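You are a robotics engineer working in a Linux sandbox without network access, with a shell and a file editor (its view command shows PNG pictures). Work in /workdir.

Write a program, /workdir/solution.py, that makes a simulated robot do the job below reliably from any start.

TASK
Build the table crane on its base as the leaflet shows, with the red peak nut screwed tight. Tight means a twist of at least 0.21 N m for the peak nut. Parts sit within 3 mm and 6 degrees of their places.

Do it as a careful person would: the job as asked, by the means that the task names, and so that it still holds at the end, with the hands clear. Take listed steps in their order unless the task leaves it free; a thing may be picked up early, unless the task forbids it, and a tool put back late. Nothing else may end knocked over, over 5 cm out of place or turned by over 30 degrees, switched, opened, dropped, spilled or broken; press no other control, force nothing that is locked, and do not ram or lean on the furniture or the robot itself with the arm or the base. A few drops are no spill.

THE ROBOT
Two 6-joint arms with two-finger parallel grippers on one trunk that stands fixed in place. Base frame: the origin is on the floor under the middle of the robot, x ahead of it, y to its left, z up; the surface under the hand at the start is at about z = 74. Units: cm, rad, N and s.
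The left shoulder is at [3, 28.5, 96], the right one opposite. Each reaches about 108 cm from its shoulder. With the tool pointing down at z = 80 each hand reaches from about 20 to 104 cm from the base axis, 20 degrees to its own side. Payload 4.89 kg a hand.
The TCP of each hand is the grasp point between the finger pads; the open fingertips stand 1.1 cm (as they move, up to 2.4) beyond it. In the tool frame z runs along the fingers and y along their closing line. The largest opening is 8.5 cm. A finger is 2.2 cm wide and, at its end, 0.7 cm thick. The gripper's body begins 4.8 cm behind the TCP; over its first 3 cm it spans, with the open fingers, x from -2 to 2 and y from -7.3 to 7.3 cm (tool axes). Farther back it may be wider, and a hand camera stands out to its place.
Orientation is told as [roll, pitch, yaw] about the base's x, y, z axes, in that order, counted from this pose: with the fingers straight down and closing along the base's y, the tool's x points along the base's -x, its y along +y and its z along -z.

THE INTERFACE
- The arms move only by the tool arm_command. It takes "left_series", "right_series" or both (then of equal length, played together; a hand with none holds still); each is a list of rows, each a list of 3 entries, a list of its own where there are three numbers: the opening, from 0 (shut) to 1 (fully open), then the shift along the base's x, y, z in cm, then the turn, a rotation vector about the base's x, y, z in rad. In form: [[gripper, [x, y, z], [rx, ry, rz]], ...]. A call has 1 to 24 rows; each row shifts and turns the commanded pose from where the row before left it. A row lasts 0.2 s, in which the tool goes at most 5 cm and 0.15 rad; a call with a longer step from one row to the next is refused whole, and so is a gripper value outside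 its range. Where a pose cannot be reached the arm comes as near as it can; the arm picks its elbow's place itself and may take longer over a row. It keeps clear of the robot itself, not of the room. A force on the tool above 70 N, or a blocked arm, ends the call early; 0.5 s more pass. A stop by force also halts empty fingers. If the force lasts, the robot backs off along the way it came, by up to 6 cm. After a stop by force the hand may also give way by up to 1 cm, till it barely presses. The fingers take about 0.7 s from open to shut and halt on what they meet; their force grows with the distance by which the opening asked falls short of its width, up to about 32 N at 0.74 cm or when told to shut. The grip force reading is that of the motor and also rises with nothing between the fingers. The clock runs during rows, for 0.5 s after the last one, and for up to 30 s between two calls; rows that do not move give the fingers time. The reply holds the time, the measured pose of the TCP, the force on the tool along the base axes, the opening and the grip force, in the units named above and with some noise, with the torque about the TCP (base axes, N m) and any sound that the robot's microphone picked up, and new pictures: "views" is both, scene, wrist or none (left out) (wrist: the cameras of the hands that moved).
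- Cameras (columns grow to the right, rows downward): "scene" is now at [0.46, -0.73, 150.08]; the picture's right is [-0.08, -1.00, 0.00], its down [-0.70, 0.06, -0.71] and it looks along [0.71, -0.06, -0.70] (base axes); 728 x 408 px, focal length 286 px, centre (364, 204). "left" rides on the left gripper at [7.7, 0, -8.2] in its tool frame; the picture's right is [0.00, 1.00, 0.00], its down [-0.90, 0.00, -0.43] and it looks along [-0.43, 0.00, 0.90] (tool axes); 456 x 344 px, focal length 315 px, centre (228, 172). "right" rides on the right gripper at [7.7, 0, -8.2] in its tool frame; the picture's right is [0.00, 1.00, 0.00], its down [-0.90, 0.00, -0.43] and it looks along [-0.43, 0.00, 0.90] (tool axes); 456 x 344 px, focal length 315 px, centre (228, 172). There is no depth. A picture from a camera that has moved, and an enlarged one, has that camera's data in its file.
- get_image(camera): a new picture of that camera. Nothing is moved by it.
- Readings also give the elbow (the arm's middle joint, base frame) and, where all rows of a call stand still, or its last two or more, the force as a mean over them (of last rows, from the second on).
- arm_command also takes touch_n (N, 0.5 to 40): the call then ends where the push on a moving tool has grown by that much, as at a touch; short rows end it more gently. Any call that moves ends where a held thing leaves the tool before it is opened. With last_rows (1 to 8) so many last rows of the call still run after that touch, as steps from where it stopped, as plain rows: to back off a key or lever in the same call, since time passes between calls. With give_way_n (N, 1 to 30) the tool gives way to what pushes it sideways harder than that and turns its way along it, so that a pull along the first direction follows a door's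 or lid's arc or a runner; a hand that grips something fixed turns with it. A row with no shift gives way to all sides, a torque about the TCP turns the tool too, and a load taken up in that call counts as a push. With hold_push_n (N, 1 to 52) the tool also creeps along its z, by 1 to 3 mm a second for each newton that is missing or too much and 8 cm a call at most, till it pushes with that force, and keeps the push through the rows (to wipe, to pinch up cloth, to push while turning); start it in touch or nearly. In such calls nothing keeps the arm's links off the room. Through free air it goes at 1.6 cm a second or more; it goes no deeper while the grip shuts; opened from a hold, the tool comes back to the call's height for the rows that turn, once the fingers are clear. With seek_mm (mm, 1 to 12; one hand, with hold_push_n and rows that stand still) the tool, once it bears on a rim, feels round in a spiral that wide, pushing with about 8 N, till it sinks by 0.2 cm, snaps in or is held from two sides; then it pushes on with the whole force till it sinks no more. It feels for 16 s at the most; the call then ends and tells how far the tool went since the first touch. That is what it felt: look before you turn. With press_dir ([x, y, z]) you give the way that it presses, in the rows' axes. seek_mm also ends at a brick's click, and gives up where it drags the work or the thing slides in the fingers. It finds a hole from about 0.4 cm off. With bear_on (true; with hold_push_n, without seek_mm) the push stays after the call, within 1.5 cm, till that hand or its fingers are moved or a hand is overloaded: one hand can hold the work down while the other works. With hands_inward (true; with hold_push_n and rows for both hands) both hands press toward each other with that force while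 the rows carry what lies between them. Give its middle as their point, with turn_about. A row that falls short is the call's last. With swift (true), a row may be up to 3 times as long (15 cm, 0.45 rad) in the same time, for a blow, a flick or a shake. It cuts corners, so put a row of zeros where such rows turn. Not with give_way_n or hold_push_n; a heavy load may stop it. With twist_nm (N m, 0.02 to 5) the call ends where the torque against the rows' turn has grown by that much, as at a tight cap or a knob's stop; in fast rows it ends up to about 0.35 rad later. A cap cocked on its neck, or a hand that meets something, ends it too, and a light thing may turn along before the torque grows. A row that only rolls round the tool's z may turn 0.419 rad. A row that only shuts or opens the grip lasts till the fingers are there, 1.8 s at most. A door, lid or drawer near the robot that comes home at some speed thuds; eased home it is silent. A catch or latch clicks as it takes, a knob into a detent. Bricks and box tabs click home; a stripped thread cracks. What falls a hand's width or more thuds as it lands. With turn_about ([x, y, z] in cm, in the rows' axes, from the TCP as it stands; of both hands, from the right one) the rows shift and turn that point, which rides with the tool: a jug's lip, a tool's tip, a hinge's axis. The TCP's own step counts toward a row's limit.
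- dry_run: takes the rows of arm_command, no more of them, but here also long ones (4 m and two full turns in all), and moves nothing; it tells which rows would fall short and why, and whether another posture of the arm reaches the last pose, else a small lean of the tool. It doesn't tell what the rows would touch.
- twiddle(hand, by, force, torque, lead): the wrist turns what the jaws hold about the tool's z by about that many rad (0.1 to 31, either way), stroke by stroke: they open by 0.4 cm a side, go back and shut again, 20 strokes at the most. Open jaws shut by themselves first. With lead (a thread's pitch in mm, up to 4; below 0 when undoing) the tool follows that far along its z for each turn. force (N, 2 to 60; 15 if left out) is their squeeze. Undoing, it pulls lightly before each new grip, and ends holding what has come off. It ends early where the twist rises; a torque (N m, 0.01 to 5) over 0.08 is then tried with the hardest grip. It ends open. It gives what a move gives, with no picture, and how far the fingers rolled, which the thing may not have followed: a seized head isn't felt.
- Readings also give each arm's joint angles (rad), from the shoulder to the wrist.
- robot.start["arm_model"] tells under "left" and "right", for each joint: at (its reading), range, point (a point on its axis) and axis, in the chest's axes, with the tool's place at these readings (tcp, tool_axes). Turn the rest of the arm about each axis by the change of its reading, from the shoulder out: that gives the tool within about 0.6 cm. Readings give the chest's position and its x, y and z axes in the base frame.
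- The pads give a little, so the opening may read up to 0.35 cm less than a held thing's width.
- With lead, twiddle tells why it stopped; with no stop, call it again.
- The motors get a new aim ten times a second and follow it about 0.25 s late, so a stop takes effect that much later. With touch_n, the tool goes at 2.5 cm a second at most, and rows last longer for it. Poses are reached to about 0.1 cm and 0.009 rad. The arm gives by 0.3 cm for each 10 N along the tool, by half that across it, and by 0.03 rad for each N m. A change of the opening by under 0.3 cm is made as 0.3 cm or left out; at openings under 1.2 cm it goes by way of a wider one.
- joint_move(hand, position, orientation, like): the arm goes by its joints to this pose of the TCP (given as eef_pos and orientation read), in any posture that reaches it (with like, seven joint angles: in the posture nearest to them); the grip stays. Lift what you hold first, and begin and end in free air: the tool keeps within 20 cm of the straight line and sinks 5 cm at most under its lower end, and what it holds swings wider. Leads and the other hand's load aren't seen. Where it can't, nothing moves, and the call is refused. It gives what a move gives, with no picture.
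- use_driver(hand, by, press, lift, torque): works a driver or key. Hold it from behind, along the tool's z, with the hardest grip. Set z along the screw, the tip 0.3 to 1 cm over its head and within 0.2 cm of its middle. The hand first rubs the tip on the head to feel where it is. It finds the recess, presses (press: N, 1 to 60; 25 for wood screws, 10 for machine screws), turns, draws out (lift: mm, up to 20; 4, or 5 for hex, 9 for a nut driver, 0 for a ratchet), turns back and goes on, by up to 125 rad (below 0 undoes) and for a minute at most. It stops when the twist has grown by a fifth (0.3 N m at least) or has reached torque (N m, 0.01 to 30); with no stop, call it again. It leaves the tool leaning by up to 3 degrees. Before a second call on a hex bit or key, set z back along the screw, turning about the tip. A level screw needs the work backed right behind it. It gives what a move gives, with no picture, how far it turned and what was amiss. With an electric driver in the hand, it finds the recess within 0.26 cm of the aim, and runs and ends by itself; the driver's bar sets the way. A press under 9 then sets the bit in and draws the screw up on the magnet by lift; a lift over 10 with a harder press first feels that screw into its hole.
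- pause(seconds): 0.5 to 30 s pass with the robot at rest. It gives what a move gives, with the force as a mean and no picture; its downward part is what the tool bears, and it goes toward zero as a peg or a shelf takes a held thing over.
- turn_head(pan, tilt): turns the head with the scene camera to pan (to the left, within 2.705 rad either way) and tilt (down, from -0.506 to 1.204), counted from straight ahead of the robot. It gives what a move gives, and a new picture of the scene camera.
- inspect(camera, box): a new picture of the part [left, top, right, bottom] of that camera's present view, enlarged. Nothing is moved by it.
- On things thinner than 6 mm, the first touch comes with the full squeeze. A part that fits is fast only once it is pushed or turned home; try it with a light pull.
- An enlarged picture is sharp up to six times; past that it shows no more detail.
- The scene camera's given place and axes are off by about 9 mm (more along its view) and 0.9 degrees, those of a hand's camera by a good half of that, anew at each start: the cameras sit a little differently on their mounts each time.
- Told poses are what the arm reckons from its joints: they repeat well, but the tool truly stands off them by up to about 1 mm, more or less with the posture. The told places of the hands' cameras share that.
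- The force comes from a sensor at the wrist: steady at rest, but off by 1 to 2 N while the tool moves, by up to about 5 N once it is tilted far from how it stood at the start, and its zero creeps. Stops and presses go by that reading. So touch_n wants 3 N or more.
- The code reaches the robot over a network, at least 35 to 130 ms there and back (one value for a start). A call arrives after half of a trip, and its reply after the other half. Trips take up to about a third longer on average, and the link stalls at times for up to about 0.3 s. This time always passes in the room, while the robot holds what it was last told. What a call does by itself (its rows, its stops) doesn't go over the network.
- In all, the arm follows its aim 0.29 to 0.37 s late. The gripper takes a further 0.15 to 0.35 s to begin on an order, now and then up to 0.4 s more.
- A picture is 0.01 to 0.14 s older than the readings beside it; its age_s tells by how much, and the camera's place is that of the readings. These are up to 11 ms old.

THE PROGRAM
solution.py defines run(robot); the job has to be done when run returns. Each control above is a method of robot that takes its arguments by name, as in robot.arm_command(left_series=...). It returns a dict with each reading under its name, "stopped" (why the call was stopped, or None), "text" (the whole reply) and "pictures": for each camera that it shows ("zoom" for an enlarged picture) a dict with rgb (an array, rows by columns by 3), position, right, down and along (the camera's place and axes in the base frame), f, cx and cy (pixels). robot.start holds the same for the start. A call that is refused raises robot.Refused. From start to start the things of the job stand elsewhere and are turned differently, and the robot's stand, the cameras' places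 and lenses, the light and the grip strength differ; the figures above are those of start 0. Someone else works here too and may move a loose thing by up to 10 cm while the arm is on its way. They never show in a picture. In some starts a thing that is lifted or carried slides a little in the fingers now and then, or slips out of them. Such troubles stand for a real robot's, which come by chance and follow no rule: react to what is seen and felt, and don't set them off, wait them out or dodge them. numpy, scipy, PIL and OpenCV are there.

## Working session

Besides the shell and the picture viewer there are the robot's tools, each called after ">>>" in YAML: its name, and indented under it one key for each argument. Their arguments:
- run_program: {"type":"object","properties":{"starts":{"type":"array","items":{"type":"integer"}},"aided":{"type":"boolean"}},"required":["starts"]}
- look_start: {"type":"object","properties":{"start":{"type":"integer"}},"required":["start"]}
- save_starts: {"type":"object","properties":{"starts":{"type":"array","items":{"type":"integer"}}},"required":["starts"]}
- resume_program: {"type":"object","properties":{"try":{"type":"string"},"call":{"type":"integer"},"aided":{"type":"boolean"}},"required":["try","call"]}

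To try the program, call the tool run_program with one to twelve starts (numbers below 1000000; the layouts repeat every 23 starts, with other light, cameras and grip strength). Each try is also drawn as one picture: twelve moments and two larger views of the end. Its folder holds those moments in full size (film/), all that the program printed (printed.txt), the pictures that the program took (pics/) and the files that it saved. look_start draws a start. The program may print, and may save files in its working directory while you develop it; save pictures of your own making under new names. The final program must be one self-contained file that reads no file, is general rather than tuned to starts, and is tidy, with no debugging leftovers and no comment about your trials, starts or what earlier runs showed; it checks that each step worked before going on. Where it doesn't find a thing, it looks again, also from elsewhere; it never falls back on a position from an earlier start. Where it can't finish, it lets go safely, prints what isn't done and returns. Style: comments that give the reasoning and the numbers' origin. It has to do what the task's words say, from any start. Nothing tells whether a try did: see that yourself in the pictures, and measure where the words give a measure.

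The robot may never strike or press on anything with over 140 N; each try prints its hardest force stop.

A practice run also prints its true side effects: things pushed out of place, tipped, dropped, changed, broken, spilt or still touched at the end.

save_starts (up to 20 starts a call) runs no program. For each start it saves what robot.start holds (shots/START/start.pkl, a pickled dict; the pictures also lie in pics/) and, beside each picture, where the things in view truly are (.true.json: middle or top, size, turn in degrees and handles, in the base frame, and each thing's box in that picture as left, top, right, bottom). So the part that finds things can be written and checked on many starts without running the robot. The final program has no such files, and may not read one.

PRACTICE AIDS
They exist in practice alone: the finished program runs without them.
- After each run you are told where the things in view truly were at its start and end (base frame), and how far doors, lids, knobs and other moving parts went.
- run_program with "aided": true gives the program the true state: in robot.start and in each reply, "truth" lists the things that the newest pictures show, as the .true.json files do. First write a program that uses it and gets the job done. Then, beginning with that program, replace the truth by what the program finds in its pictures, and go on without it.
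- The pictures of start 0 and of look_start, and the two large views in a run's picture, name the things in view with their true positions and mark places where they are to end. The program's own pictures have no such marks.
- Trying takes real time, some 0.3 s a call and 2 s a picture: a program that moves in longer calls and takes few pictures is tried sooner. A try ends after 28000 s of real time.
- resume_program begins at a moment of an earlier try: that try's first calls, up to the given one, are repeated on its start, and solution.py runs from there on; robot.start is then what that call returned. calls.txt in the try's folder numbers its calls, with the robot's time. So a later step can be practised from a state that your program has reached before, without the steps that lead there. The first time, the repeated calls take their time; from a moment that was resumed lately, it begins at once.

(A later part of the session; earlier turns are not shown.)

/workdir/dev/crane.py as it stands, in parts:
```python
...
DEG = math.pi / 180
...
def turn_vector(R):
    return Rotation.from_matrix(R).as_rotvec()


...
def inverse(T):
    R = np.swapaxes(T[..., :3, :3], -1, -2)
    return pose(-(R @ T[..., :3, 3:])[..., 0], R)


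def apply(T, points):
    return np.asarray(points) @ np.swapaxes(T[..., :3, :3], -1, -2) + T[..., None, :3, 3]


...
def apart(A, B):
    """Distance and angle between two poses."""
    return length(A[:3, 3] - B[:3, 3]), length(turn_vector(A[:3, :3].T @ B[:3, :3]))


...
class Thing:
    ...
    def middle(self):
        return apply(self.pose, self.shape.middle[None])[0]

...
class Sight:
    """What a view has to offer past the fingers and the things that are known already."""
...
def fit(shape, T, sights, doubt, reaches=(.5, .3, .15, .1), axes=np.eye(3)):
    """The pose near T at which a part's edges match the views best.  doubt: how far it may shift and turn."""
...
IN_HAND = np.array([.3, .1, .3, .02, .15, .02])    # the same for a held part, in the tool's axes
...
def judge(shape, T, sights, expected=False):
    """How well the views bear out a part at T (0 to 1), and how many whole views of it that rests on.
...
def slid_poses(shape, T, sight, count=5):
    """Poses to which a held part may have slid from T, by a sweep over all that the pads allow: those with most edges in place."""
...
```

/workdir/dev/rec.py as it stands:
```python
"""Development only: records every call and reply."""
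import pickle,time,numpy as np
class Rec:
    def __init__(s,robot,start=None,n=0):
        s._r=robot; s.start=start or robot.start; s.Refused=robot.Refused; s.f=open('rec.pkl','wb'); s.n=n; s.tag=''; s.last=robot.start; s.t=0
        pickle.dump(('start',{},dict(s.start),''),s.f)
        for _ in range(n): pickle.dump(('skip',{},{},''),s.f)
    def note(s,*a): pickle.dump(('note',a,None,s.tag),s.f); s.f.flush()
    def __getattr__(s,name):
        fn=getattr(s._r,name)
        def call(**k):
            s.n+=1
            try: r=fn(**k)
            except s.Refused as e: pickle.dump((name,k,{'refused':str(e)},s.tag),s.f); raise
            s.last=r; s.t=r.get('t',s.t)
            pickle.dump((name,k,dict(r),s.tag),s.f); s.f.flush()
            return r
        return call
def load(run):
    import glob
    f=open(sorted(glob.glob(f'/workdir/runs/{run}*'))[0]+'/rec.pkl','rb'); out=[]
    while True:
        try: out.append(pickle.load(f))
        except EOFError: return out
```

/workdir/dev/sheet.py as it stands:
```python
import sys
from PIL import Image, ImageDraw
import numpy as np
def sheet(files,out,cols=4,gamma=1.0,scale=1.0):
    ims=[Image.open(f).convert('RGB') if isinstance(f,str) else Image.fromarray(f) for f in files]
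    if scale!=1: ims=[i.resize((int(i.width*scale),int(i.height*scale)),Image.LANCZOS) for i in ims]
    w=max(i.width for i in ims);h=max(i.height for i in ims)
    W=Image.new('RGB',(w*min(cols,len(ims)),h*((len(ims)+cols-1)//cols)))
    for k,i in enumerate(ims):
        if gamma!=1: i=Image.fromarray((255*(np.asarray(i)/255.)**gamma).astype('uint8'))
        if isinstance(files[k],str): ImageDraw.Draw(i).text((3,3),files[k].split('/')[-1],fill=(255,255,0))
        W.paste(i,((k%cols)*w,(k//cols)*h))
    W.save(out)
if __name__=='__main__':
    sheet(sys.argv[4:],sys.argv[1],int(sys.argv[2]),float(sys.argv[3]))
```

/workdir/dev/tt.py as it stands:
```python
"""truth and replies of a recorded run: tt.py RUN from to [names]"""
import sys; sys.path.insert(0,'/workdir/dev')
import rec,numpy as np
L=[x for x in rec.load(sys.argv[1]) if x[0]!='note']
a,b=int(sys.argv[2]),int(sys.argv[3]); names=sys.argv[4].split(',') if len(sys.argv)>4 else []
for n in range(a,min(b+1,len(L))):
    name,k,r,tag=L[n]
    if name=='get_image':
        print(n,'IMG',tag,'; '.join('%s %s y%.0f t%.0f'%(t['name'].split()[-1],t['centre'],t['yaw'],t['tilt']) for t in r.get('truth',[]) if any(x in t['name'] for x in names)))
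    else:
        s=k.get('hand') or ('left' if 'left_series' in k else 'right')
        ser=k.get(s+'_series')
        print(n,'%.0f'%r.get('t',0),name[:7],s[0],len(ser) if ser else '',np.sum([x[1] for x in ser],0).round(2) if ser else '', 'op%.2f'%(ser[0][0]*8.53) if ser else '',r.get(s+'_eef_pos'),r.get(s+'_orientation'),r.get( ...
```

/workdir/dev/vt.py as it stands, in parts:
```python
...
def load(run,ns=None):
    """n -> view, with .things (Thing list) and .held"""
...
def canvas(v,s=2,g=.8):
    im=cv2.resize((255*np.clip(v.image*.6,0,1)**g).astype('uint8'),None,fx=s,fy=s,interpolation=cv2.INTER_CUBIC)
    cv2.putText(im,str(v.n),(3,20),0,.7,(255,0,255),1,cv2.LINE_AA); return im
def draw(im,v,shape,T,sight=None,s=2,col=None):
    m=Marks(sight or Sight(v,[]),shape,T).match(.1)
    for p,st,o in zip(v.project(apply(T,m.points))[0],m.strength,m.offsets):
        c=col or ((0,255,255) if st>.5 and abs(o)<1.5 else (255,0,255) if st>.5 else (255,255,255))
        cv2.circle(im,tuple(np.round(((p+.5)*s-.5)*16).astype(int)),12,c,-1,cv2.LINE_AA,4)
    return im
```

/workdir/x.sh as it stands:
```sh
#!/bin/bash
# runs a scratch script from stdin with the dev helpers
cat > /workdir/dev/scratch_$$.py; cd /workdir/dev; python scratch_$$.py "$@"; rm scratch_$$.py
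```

View /workdir/pics/o.png

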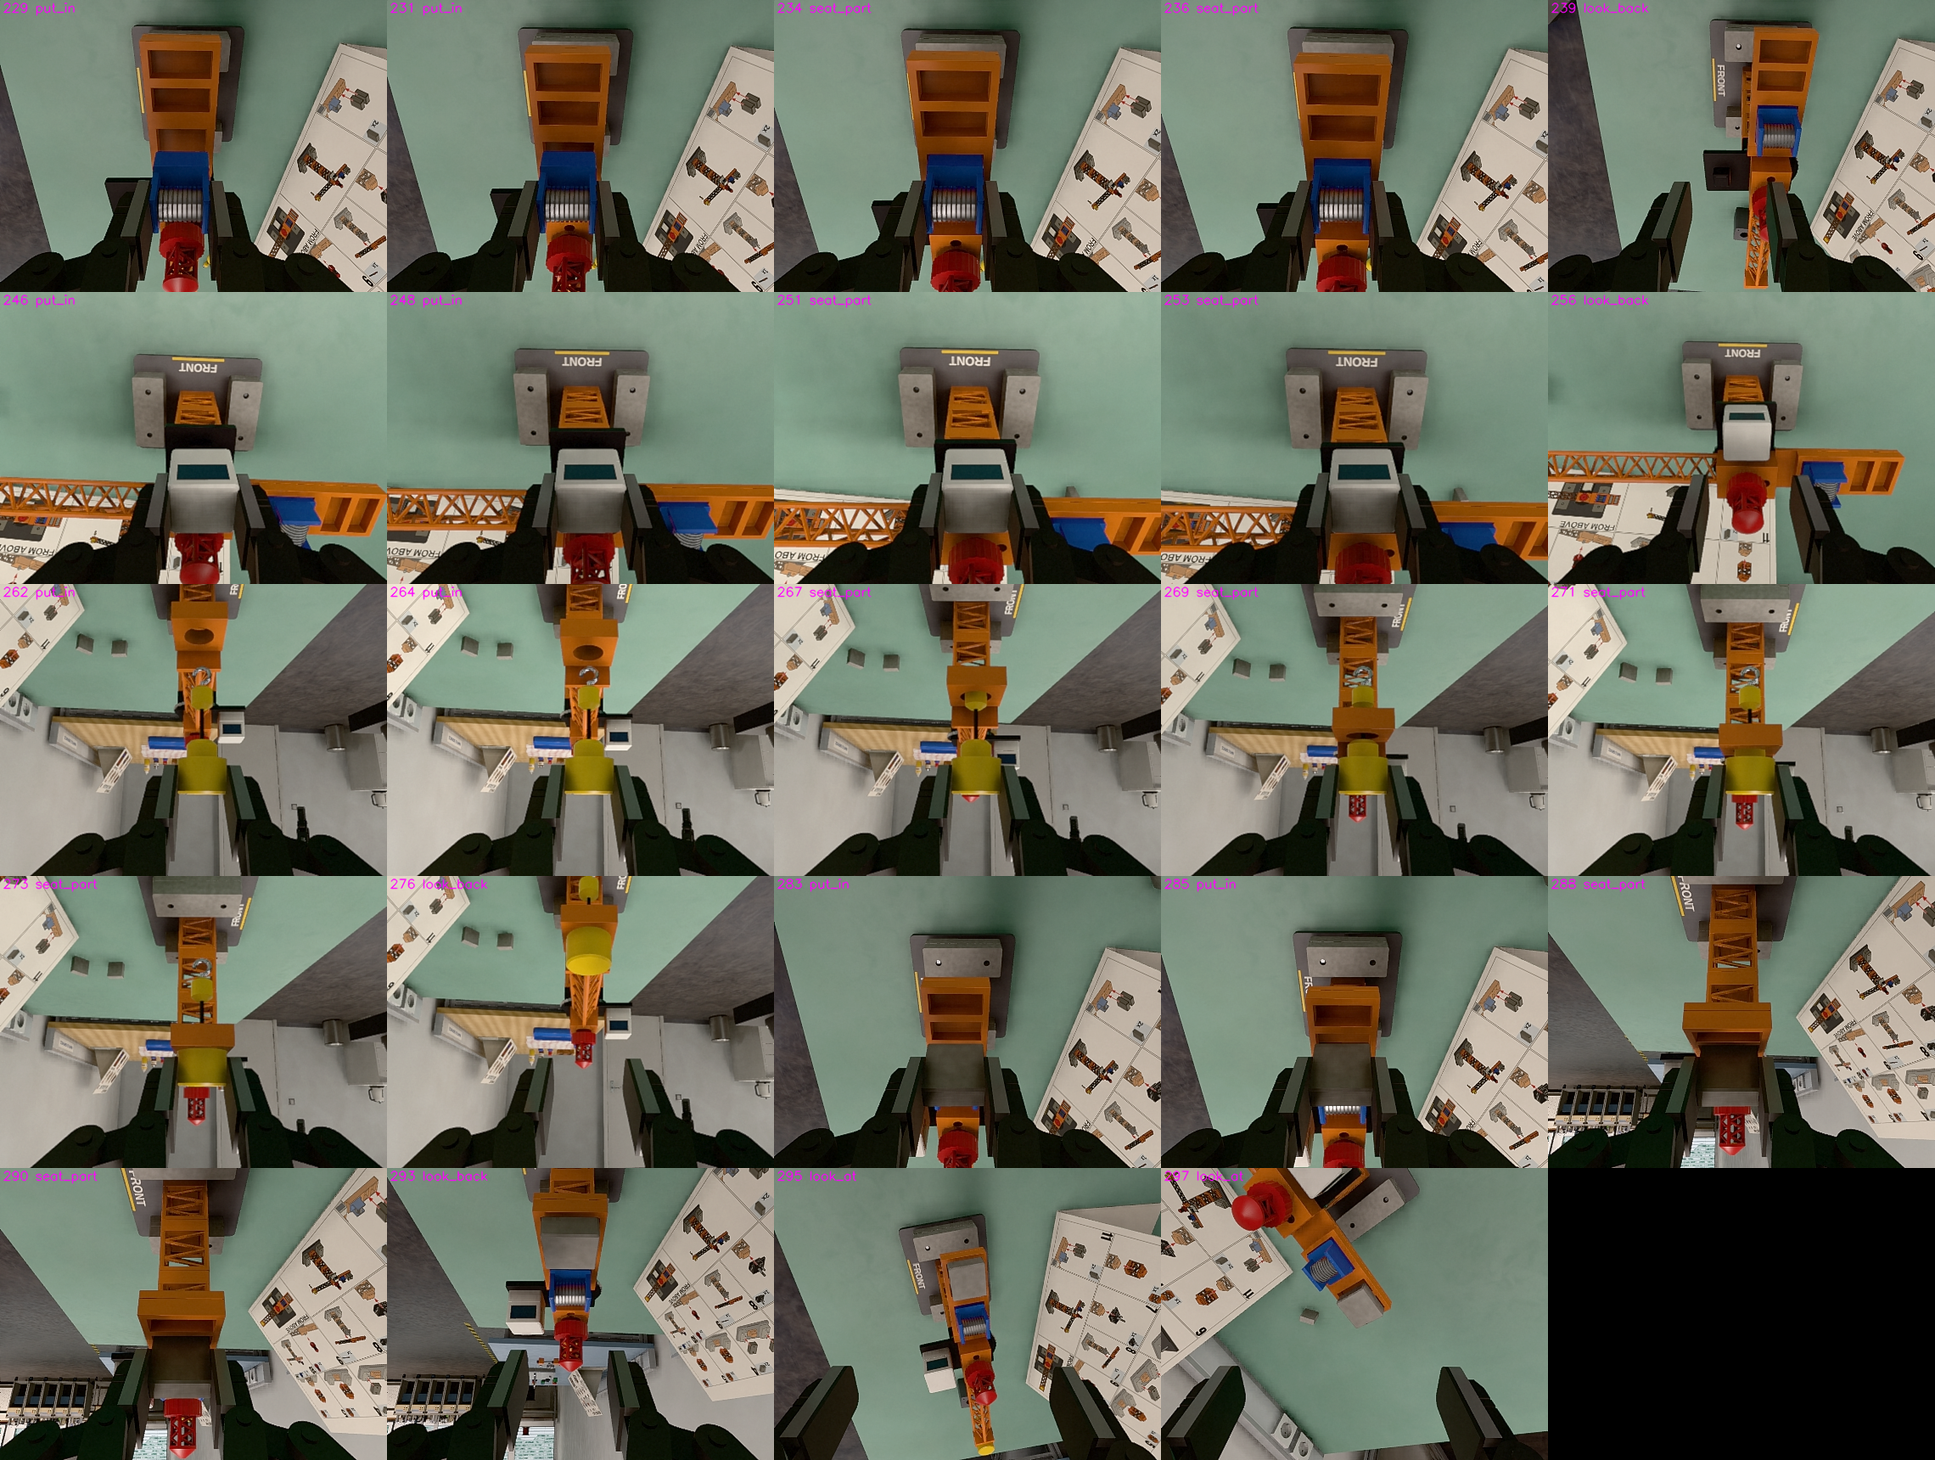

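```bash
cd /workdir; ./x.sh <<'EOF'
from vt import *
V=load('015',[229,246,283,285]); ims=[]
def crop(im): return im[2*90:2*290,2*140:2*320]
for n,v in V.items():
    t=v.held; s=[Sight(v,[])]; ax=v.tool[:3,:3]
    ims.append(crop(cv2.resize((255*np.clip(v.image*1.2,0,1)**.7).astype('uint8'),None,fx=2,fy=2,interpolation=cv2.INTER_CUBIC)))
    P=[fit(t.shape,st,s,IN_HAND,(.25,.15,.08),ax) for st in [t.pose]+slid_poses(t.shape,t.pose,s[0])]
    sc=[judge(t.shape,p,s,True)[0] for p in P]
    for p,x in zip(P,sc):
        ch=inverse(v.tool)@p@inverse(t.pose)@v.tool; print(n,round(x,2),(ax.T@(apply(p,t.shape.middle[None])[0]-t.middle)).round(2),(turn_vector(ch[:3,:3])/DEG).round(1))
    far=max(range(len(P)),key=lambda k:sc[k]*(apart(P[k],P[0])[1]>.15))
    for k in (0,far): ims.append(crop(draw(canvas(v),v,t.shape,P[k])))
sheet(ims,'/workdir/pics/o.png',6,scale=.9)
EOF
grep -h "in hand" runs/014*/notes.txt | awk '{gsub(/[\[\]]/,""); if (($8*$8+$10*$10)>.04 || $12*$12>6) print}' | head -40
```

```text
229 0.76 [-0.07 -0.02  0.11] [0.3 1.1 0.2]
229 0.76 [-0.07 -0.02  0.12] [0.3 1.2 0.1]
229 0.76 [-0.05 -0.01  0.08] [0.4 0.9 0.2]
229 0.2 [-1.89 -0.03 -0.04] [  0.8 -40.8   0.2]
229 0.76 [-0.07 -0.02  0.11] [0.3 1.1 0.2]
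229 0.76 [-0.07 -0.02  0.11] [0.3 1.1 0.2]
246 0.77 [ 0.13 -0.01 -0.11] [ 0.4 -1.1 -0.4]
246 0.76 [-0.03 -0.01  0.03] [-0.   6.3 -0.2]
246 0.74 [ 0.18 -0.02 -0.17] [ 0.  -2.5 -0.4]
246 0.76 [-0.03 -0.01  0.03] [-0.   6.3 -0.2]
246 0.77 [ 0.13 -0.01 -0.12] [ 0.4 -1.1 -0.4]
246 0.82 [ 0.05 -0.   -0.04] [ 0.8  2.2 -0.3]
283 0.74 [-0.07 -0.03  0.03] [ 0.2  1.4 -0.2]
283 0.72 [-0.37 -0.01  0.16] [ 0.5 27.8 -0.3]
283 0.69 [-0.21  0.07  0.11] [ 0.5 42.1 -0.1]
283 0.75 [-0.15  0.08  0.11] [ 0.5 47.8 -0. ]
283 0.84 [-0.07  0.06  0.08] [ 0.1 53.1  0. ]
283 0.85 [-0.1   0.07  0.13] [ 0.2 53.   0.1]
285 0.7 [-0.06  0.02  0.08] [ 0.2 -0.1 -0.2]
285 0.8 [-0.12 -0.03 -0.08] [ 0.4 30.5 -0.2]
285 0.83 [-0.17 -0.03  0.2 ] [ 0.1 47.7 -0.2]
285 0.8 [-0.22 -0.03  0.22] [ 0.1 43.6 -0.1]
285 0.78 [-0.37  0.01  0.39] [ 0.2 36.8 -0.1]
285 0.78 [-0.24 -0.02  0.21] [ 0.1 40.7 -0.1]
255   683 2865 in hand hook 0.91 -0.08 -0.02 0.20 0.15 0.06 -0.10 2.35
 82   159  563 in hand slab 0.97 -0.11 -0.01 -0.06 -0.46 3.30 0.05 3.60
111   211  762 in hand slab 0.95 0.02 0.02 0.31 -0.08 0.39 0.37 3.60
299   517 1983 in hand slab 0.97 0.02 -0.01 0.38 -0.24 -0.09 0.03 3.60
407   687 2609 in hand slab 0.96 0.11 -0.01 -0.05 -0.17 -2.99 0.01 3.60
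454   774 2891 in hand slab 0.96 -0.09 -0.02 -0.02 -0.51 2.68 0.27 3.60
 98   211  686 in hand hook 0.86 -0.13 0.01 0.32 -0.04 -0.01 0.50 2.40
264   700 2758 in hand hook 0.89 -0.07 0.01 0.20 0.03 0.35 -0.06 2.35
115   239  779 in hand mast 0.89 -0.09 -0.04 0.59 0.03 1.13 0.00 4.35
199   407 1401 in hand nut 0.81 -1.75 -0.05 0.70 -0.16 26.60 0.14 2.72
209   428 1476 in hand nut 0.80 -0.42 -0.01 -0.02 0.22 0.70 0.27 2.72
287   737 2976 in hand hook 0.62 2.08 -0.01 -0.18 -0.29 -42.90 0.09 2.36
289   740 2986 in hand hook 0.62 -0.04 -0.04 0.25 -0.02 -19.93 0.06 2.36
```

View /workdir/pics/o.png

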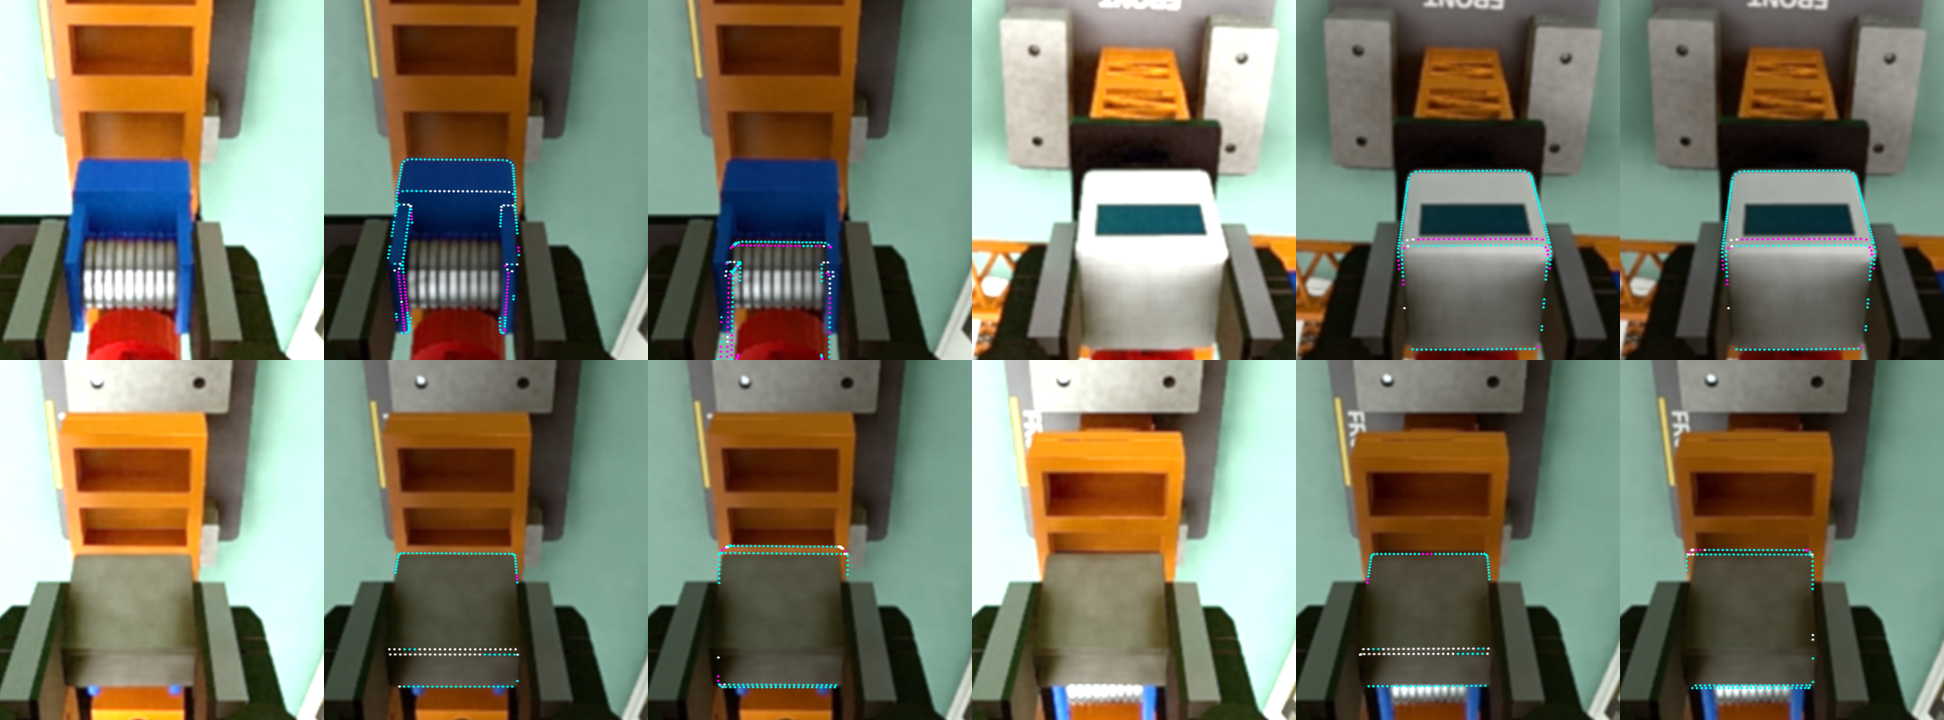

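```bash
cd /workdir; sed -n 148,200p runs/014_start19/notes.txt | cut -c1-150; python dev/tt.py 014_start19 183 211 nut,jib | cut -c1-200
```

```text
181   362 1254 move right nut False 4.71 110.00 8.20
183   366 1264 refit nut 0.84 [0.08 0.01]
184   370 1274 at pick None [0.03 0.05 -0.00]
185   372 1277 gap 2.75 2.78
188   380 1314 in hand nut 0.81 [-0.04 -0.03 0.05] [-0.02 0.89 0.06] 2.75
189   384 1330 down stopped in row 14 (right hand): the force on the [0.00 -0.02 -0.04]
192   387 1340 refit nut 0.83 [0.32 0.04]
192   387 1342 move right nut False 1.69 40.00 60.26
195   396 1367 refit nut 0.82 [0.18 0.01]
196   400 1376 at pick None [-0.06 -0.01 -0.01]
197   402 1380 gap 2.72 2.78
199   407 1401 in hand nut 0.81 [-1.75 -0.05 0.70] [-0.16 26.60 0.14] 2.72
200   411 1416 down stopped in row 14 (right hand): the force on the [0.09 -0.02 0.11]
203   414 1428 refit nut 0.53 [0.13 0.10]
203   414 1430 move right nut True 0.04 0.00 0.46
205   417 1441 refit nut 0.58 [0.05 0.06]
206   421 1449 at pick None [-0.04 -0.01 -0.07]
207   422 1453 gap 2.72 2.78
209   428 1476 in hand nut 0.80 [-0.42 -0.01 -0.02] [0.22 0.70 0.27] 2.72
209   428 1476 built jib 0.87 0.26 [-0.00 0.01 0.01] [-0.13 0.03 -0.08]
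211   429 1484 in hand nut 0.81 [-0.01 0.00 0.01] [0.02 -0.06 0.30] 2.72
211   429 1484 built jib 0.87 0.50 [0.00 0.00 0.03] [0.18 -0.08 -0.03]
212   431 1491 above [0.04 0.02 1.64]
213   434 1508 push None [-0.04 -0.00 0.57] [0.30 -0.60 2.30]
217   468 1731 built nut 0.70 1.00 [-0.03 -0.03 -0.09] [0.10 -0.24 0.96]
217   468 1731 twiddle None 9.01 0.48 [0.07 0.01 0.01] [-0.06 -0.04 2.69]
220   509 1962 built nut 0.71 1.00 [0.02 -0.01 -0.04] [0.06 -0.00 1.46]
220   509 1962 twiddle None 9.01 0.26 [0.00 0.03 0.03] [0.04 -0.06 2.70]
223   551 2196 built nut 0.72 1.00 [0.05 -0.01 -0.03] [0.05 0.07 -1.12]
223   551 2196 twiddle None 9.01 0.05 [0.01 0.07 0.01] [0.02 0.02 2.70]
226   593 2456 built nut 0.70 1.00 [-0.02 0.02 -0.11] [0.14 0.16 -2.01]
226   593 2456 twiddle None 9.01 -0.11 [0.08 0.05 0.00] [0.01 -0.03 2.67]
229   619 2604 built nut 0.72 1.00 [0.08 0.03 -0.13] [0.09 0.03 -3.67]
229   619 2604 twiddle the twist at the wrist rose to the torque asked  2.62 -0.13 [0.10 0.05 0.04] [-0.02 -0.00 2.59]
234   625 2620 built base 0.61 0.60 [-0.05 -0.02 0.01] [-0.06 -0.01 0.12]
234   625 2621 built slab 0.90 1.98 [0.03 -0.01 0.01] [-0.04 -0.13 -0.14]
234   625 2621 built slab 0.81 1.08 [0.07 0.05 0.00] [-0.16 0.03 -0.59]
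234   625 2621 built mast 0.96 0.40 [0.09 0.02 -0.01] [-0.05 0.08 0.01]
234   625 2621 built mast 0.80 0.36 [-0.03 0.01 0.00] [0.04 -0.05 -1.20]
234   625 2621 built mast 0.81 0.14 [0.05 -0.03 0.00] [-0.06 -0.26 -0.27]
234   625 2621 built deck 0.77 0.99 [0.11 -0.01 0.03] [0.02 0.18 -1.43]
234   625 2621 built jib 0.88 1.75 [0.02 -0.05 -0.16] [0.69 -1.68 -0.71]
234   625 2621 built nut 0.78 2.00 [0.01 0.06 -0.03] [-0.13 0.27 -0.27]
234   625 2621 twist -4.64 [0.10 -0.04 20.10] [0.53 0.14 -4.64]
236   628 2629 built jib 0.91 0.48 [-0.03 0.02 -0.01] [-0.43 -0.23 0.13]
237   631 2636 at pick None [0.04 -0.07 0.00]
239   635 2662 turned None
245   643 2684 built base 0.62 0.64 [-0.04 -0.00 -0.01] [-0.01 0.01 -0.22]
245   643 2684 built slab 0.86 1.99 [-0.04 0.03 -0.00] [0.00 0.14 0.12]
245   643 2684 built slab 0.80 1.09 [-0.06 -0.01 -0.00] [0.08 0.01 0.60]
245   643 2684 built mast 0.95 0.41 [0.01 0.00 0.01] [0.02 -0.06 -0.39]
245   643 2684 built mast 0.89 0.42 [0.08 -0.01 -0.00] [0.02 0.04 0.51]
245   643 2684 built mast 0.83 0.13 [0.05 -0.03 0.00] [-0.04 -0.30 0.98]
183 IMG take jib [78.0, -7.9, 95.1] y-93 t2; nut [87.0, -22.0, 75.3] y-149 t100
184 370 arm_com r 6 [-3.05  3.02 -6.05] op3.78 [87.87, -22.88, 76.84] [-0.002, 0.147, -0.749] [0.6, -0.4, -0.1] 3.81  {'touch_n': 5}  []
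185 372 arm_com r 1 [0. 0. 0.] op0.00 [87.87, -22.88, 76.84] [-0.002, 0.147, -0.749] [0.4, -0.2, 0.1] 2.75  {}  []
186 376 arm_com r 18 [-8.73 -4.05 25.09] op0.00 [79.15, -26.92, 101.87] [-0.007, 0.07, 0.344] [0.6, 0.2, -0.4] 2.75  {}  []
187 380 arm_com r 18 [ -8.2   -4.18 -22.58] op0.00 [70.91, -31.14, 79.34] [0.0, 0.171, 1.571] [0.5, 0.3, 0.1] 2.75  {}  []
188 IMG put_down jib [78.0, -7.9, 95.1] y-93 t2; nut [71.0, -32.6, 77.8] y-14 t99
189 384 arm_com r 16 [-0.   -0.   -3.04] op0.00 [70.91, -31.16, 76.86] [0.002, 0.154, 1.571] [0.8, -0.6, 0.9] 2.75 stopped in row 14 (right hand): the force on the tool changed by as mu {'touch_n': 3}
190 385 arm_com r 1 [0. 0. 0.] op3.78 [70.91, -31.16, 76.86] [0.002, 0.154, 1.571] [0.8, -0.7, 0.1] 3.76  {}  []
191 387 arm_com r 6 [ 0. -3.  6.] op3.78 [70.89, -34.13, 82.8] [0.002, 0.154, 1.571] [0.2, 0.3, -0.2] 3.76  {}  []
192 IMG look_back jib [78.0, -7.9, 95.1] y-93 t2; nut [71.3, -32.5, 75.3] y-12 t100
193 393 arm_com r 14 [ 0.13 -1.14 -0.21] op3.78 [71.01, -35.3, 82.56] [0.508, 0.009, -0.066] [-0.4, -0.4, -0.8] 3.76  {}  []
194 396 arm_com r 14 [ 0.11 -0.95 -0.18] op3.78 [71.17, -36.25, 82.48] [0.003, 1.052, -1.609] [-1.1, -1.3, -0.6] 3.76  {}  []
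195 IMG take jib [78.0, -7.9, 95.1] y-93 t2; nut [71.3, -32.5, 75.3] y-12 t100
196 400 arm_com r 6 [-0.08  3.19 -6.08] op3.78 [71.03, -33.07, 76.39] [0.005, 1.052, -1.607] [-0.4, -1.1, 0.1] 3.76  {'touch_n': 5}  []
197 402 arm_com r 1 [0. 0. 0.] op0.00 [71.03, -33.08, 76.39] [0.005, 1.052, -1.607] [-0.4, -1.2, 0.2] 2.72  {}  []
198 407 arm_com r 22 [-1.45  1.08  2.71] op0.00 [69.61, -32.01, 79.06] [-0.004, -0.693, -0.002] [-1.3, 0.6, 1.2] 2.72  {}  []
199 IMG put_down jib [78.0, -7.9, 95.1] y-93 t2; nut [72.5, -32.1, 78.7] y130 t26
200 411 arm_com r 16 [-0.03  0.01 -3.06] op0.00 [69.67, -32.02, 76.71] [-0.002, -0.702, -0.002] [-2.3, 0.8, 1.6] 2.72 stopped in row 14 (right hand): the force on the tool changed by as mu {'touch_n':
201 412 arm_com r 1 [0. 0. 0.] op3.78 [69.67, -32.02, 76.71] [-0.004, -0.702, -0.002] [-2.2, 1.0, 1.5] 3.81  {}  []
202 414 arm_com r 6 [0. 0. 6.] op3.78 [69.63, -32.03, 82.74] [-0.004, -0.702, -0.002] [-1.6, 1.0, 0.3] 3.81  {}  []
203 IMG look_back jib [78.0, -7.9, 95.1] y-93 t2; nut [71.5, -32.0, 76.2] y129 t0
204 417 arm_com r 8 [1.42 0.04 0.05] op3.78 [71.02, -31.96, 82.83] [0.005, -0.007, -0.096] [-0.1, -0.2, 0.0] 3.81  {}  []
205 IMG take jib [78.0, -7.9, 95.1] y-93 t2; nut [71.5, -32.0, 76.2] y129 t0
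206 421 arm_com r 6 [-0.01 -0.01 -6.03] op3.78 [70.97, -31.98, 76.73] [-0.003, -0.007, -0.164] [-0.2, -0.1, 0.3] 3.81  {'touch_n': 5}  []
207 422 arm_com r 1 [0. 0. 0.] op0.00 [70.97, -31.98, 76.73] [-0.003, -0.007, -0.164] [0.1, -0.1, 0.4] 2.72  {}  []
208 428 arm_com r 22 [ 7.12 27.69 25.14] op0.00 [78.13, -4.26, 101.81] [0.002, 0.0, 1.26] [0.4, -0.9, -0.1] 2.72  {}  []
209 IMG put_in jib [78.0, -7.9, 95.1] y-93 t2; nut [78.3, -3.9, 101.3] y-151 t1
210 429 arm_com r 2 [-0.17 -0.42 -0.95] op0.00 [77.91, -4.66, 100.94] [0.003, -0.009, 1.258] [0.4, -0.2, 0.2] 2.72  {}  []
211 IMG put_in jib [78.0, -7.9, 95.1] y-93 t2; nut [78.1, -4.3, 100.4] y-151 t0
```

```bash
which gcc cc g++ clang tcc rustc go as ld node 2>/dev/null; lscpu | egrep "Model name|MHz|Flags" | cut -c1-300; cd /workdir; cat dev/models0.py | head -80
```

```text
from geo import *
def box(z0,z1,a,b,r=0): return [(z0,a,b,r),(z1,a,b,r)]
def cyl(*p): return [(z,r,r,r) for z,r in p]
def models():
    M={}
    m=Model(.3).loft('plate',box(0,1,8,6.5,.6)); m.step=.15
    m.loft('ped',box(1,1.6,2.2,2.2,.2)).loft('spig',[(1.6,1.5,1.5,.2),(2.6,1.5,1.5,.2),(2.8,1.3,1.3,.1)])
    for x in(-5.8,5.8):
        for y in(-2.8,2.8): m.loft('pin',cyl((1,.3),(3.65,.3),(3.8,.2)),(x,y))
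    m.rim('stripe',1.01,3.2,.15,0,(0,-6.2))
    M['base']=m.done()
    M['slab']=Model().loft('b',box(0,1.6,1.8,4.5,.25)).rim('h1',1.6,.34,.34,.34,(0,2.8)).rim('h2',1.6,.34,.34,.34,(0,-2.8)).done()
    M['mast']=Model().loft('b',box(0,5.4,2.2,2.2,.2)).loft('spig',[(5.4,1.5,1.5,.2),(6.4,1.5,1.5,.2),(6.6,1.3,1.3,.1)]).done()
    M['cab']=Model(.1).loft('b',[(0,1.5,1.4,.25),(2.9,1.5,1.4,.25),(3,1.42,1.32,.17)]).done()
    M['cw']=Model(.1).loft('b',[(0,.5,1.3,.05),(.1,.6,1.4,.1),(2.93,.6,1.4,.1),(3,.53,1.33,.05)]).done()
    m=Model(.1).loft('b',[(0,1.4,1.2,.1),(.1,1.5,1.3,.2),(1.2,1.5,1.3,.2)])
    for y in(-1.15,1.15): m.loft('cheek%+d'%np.sign(y),[(1.2,1.1,.15,0),(2.9,1.1,.15,0),(3,1.02,.07,0)],(0,y))
    M['winch']=m.done()
    M['stand']=Model().loft('b',box(0,5.3,2,2,.4)).rim('h',5.3,.85,.85,.85).done()
    m=Model().loft('sock',box(0,1.3,2.2,2.2,.2)).loft('ring',cyl((1.3,2.68),(1.7,2.68))).loft('plate',box(1.8,2.3,2.2,3.8,.1),(0,-1.6))
    m.loft('stud',cyl((2.3,.4),(5.35,.4),(5.5,.3))).loft('dowel',cyl((2.3,.3),(3.7,.3),(3.8,.2)),(-1.4,0)).loft('peg',[(2.3,.7,.7,.15),(3.15,.7,.7,.15),(3.3,.55,.55,.1)],(0,-3.9))
    M['deck']=m.done()
    m=Model().loft('hub',box(0,2.2,2.2,1.5)).loft('tail',box(0,.4,4.8,1.8),(-7,0)).loft('tray',box(.4,1.2,4,1.8),(-7.8,0),bottom=False)
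    m.rim('win',1.2,1.55,1.35,0,(-5.7,0)).rim('s1',1.2,.65,1.45,0,(-8.95,0)).rim('s2',1.2,.65,1.45,0,(-10.75,0)).rim('bolt',2.2,.45,.45,.45).rim('dow',2.2,.34,.34,.34,(-1.4,0))
    m.loft('end',box(0,2.2,.2,1.3),(15.9,0)).loft('tip',box(0,1,1.5,1.4),(17.5,0)).rim('eye',1,.8,.8,.8,(17.5,0))
    for y,z in((-1.1,.15),(1.1,.15),(0,2.05)): m.loft('chord%s'%y,box(z-.15,z+.15,6.75,.15),(8.95,y))
    M['jib']=m.done()
    M['nut']=Model(.1).loft('collar',cyl((0,.87),(.5,.87))).loft('ring',cyl((.5,1.39),(1.6,1.39))).loft('cap',cyl((3.6,1),(3.8,1),(4.4,.2))).rim('bore',0,.45,.45,.45,up=-1).done()
    M['hook']=Model(.1).loft('head',cyl((0,1.2),(1.5,1.2),(1.6,1.1))).loft('plug',cyl((-.9,.55),(-.7,.75),(0,.75))).loft('rope',cyl((-2.6,.11),(-.9,.11))).loft('blk',cyl((-3.8,.35),(-3.6,.55),(-2.8,.55),(-2.6,.35))).done()
    return Mbash: lscpu: command not found
```

```bash
cd /workdir && ls -la . src dev && wc -l src/*.py && cat build.sh && cat solution.py
```

```text
.:
total 52
drwxr-xr-x  8 agent agent 4096 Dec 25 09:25 .
drwxr-xr-x 22 root  root  4096 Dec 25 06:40 ..
-rwxr-xr-x  1 agent agent  102 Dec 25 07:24 build.sh
drwxr-xr-x  3 agent agent 4096 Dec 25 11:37 dev
drwxr-xr-x  2 agent agent 4096 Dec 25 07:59 pics
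drwxr-xr-x 29 agent agent 4096 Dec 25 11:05 runs
drwxr-xr-x 22 agent agent 4096 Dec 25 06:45 shots
-rw-r--r--  1 agent agent  907 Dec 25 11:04 solution.py
drwxr-xr-x  2 agent agent 4096 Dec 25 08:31 src
drwxr-xr-x  3 agent agent 4096 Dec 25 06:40 start0
-rw-r--r--  1 agent agent  588 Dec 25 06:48 tr.py
-rwxr-xr-x  1 agent agent  163 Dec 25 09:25 x.sh

dev:
total 384
drwxr-xr-x 3 agent agent   4096 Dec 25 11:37 .
drwxr-xr-x 8 agent agent   4096 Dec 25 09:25 ..
drwxr-xr-x 2 agent agent   4096 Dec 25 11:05 __pycache__
-rw-r--r-- 1 agent agent    289 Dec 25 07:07 cal1.pkl
-rw-r--r-- 1 agent agent    543 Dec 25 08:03 col0.py
-rw-r--r-- 1 agent agent 115653 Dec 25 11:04 crane.py
-rw-r--r-- 1 agent agent 115653 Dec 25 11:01 crane014.py
-rw-r--r-- 1 agent agent    327 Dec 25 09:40 ed.py
-rw-r--r-- 1 agent agent   4405 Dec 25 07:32 ex.py
-rw-r--r-- 1 agent agent   3064 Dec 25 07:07 fit0.py
-rw-r--r-- 1 agent agent   1511 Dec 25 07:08 fit1.pkl
-rw-r--r-- 1 agent agent    631 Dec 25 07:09 fit19.pkl
-rw-r--r-- 1 agent agent   1511 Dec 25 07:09 fit2.pkl
-rw-r--r-- 1 agent agent   6736 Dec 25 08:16 fixed.pkl
-rw-r--r-- 1 agent agent    460 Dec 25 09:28 g13.py
-rw-r--r-- 1 agent agent   5712 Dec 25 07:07 geo.py
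-rw-r--r-- 1 agent agent   2165 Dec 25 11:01 harness.py
-rw-r--r-- 1 agent agent   2534 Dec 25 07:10 models0.py
-rw-r--r-- 1 agent agent   2789 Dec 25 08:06 mounts.pkl
-rw-r--r-- 1 agent agent   1044 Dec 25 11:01 rec.py
-rw-r--r-- 1 agent agent   1204 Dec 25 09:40 replay.py
-rw-r--r-- 1 agent agent    833 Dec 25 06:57 sheet.py
-rw-r--r-- 1 agent agent    753 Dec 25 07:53 show.py
-rw-r--r-- 1 agent agent   1909 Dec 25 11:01 snap.py
-rw-r--r-- 1 agent agent    636 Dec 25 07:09 t1.py
-rw-r--r-- 1 agent agent   1126 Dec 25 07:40 t2.py
-rw-r--r-- 1 agent agent   1364 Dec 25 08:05 t3.py
-rw-r--r-- 1 agent agent   1786 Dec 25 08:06 t4.py
-rw-r--r-- 1 agent agent   1290 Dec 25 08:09 t5.py
-rw-r--r-- 1 agent agent    631 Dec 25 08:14 t6.py
-rw-r--r-- 1 agent agent   1355 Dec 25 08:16 t7.py
-rw-r--r-- 1 agent agent   1506 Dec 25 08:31 t8.py
-rw-r--r-- 1 agent agent    570 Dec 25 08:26 t9.py
-rw-r--r-- 1 agent agent   1518 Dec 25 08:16 truth.py
-rw-r--r-- 1 agent agent   1115 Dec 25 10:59 tt.py
-rw-r--r-- 1 agent agent   1664 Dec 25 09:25 vt.py
-rw-r--r-- 1 agent agent   2592 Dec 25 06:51 xlib.py

src:
total 136
drwxr-xr-x 2 agent agent  4096 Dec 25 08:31 .
drwxr-xr-x 8 agent agent  4096 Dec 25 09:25 ..
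-rw-r--r-- 1 agent agent  2871 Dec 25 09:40 a_head.py
-rw-r--r-- 1 agent agent 10108 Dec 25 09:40 b_kit.py
-rw-r--r-- 1 agent agent  8070 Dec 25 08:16 c_body.py
-rw-r--r-- 1 agent agent  6862 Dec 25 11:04 d_world.py
-rw-r--r-- 1 agent agent  4779 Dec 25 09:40 e_hand.py
-rw-r--r-- 1 agent agent 21846 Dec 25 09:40 f_plan.py
-rw-r--r-- 1 agent agent 10922 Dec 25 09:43 g_view.py
-rw-r--r-- 1 agent agent 11909 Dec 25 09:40 h_search.py
-rw-r--r-- 1 agent agent 19461 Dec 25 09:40 i_watch.py
-rw-r--r-- 1 agent agent 18825 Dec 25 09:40 j_build.py
   117 src/a_head.py
   187 src/b_kit.py
   145 src/c_body.py
   142 src/d_world.py
    94 src/e_hand.py
   385 src/f_plan.py
   211 src/g_view.py
   206 src/h_search.py
   331 src/i_watch.py
   355 src/j_build.py
  2173 total
#!/bin/bash
# joins the sections into one program
cat /workdir/src/[a-z]_*.py > /workdir/dev/crane.py
import sys; sys.path.insert(0,'/workdir/dev')
import harness, crane as C, numpy as np
from crane import *
def hook(b,r,note):
    def seat_part(hand, step, goal, clear):
        hand.straight(shifted(goal, clear*UP))
        below=b.world.crane[step.on]
        for h in ([3.3,1.2] if step.name=='hook' else [])+[.45,.1]:
            st=hand.straight(shifted(goal,h*UP),GENTLE,touch_n=3)
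            v=hand.look(); s=b.watcher.sights([v],below)
            T=fit(below.shape,below.pose,s,[.3,.3,.3,.03,.06,.05],(.5,.3,.15,.1)); ch=inverse(below.pose)@T
            note('stage',h,st,hand.tool[:3,3]-goal[:3,3],judge(below.shape,T,s,True),ch[:3,3],turn_vector(ch[:3,:3])/DEG)
        return True
    b.seat_part=seat_part
    b.square_up=lambda: b.watcher.audit()
    def stock(t): raise harness.Stop(str(t))
    b.take_stock=stock
def run(robot): harness.run(robot,hook,resume=('014_start2',222),limit=300)
```

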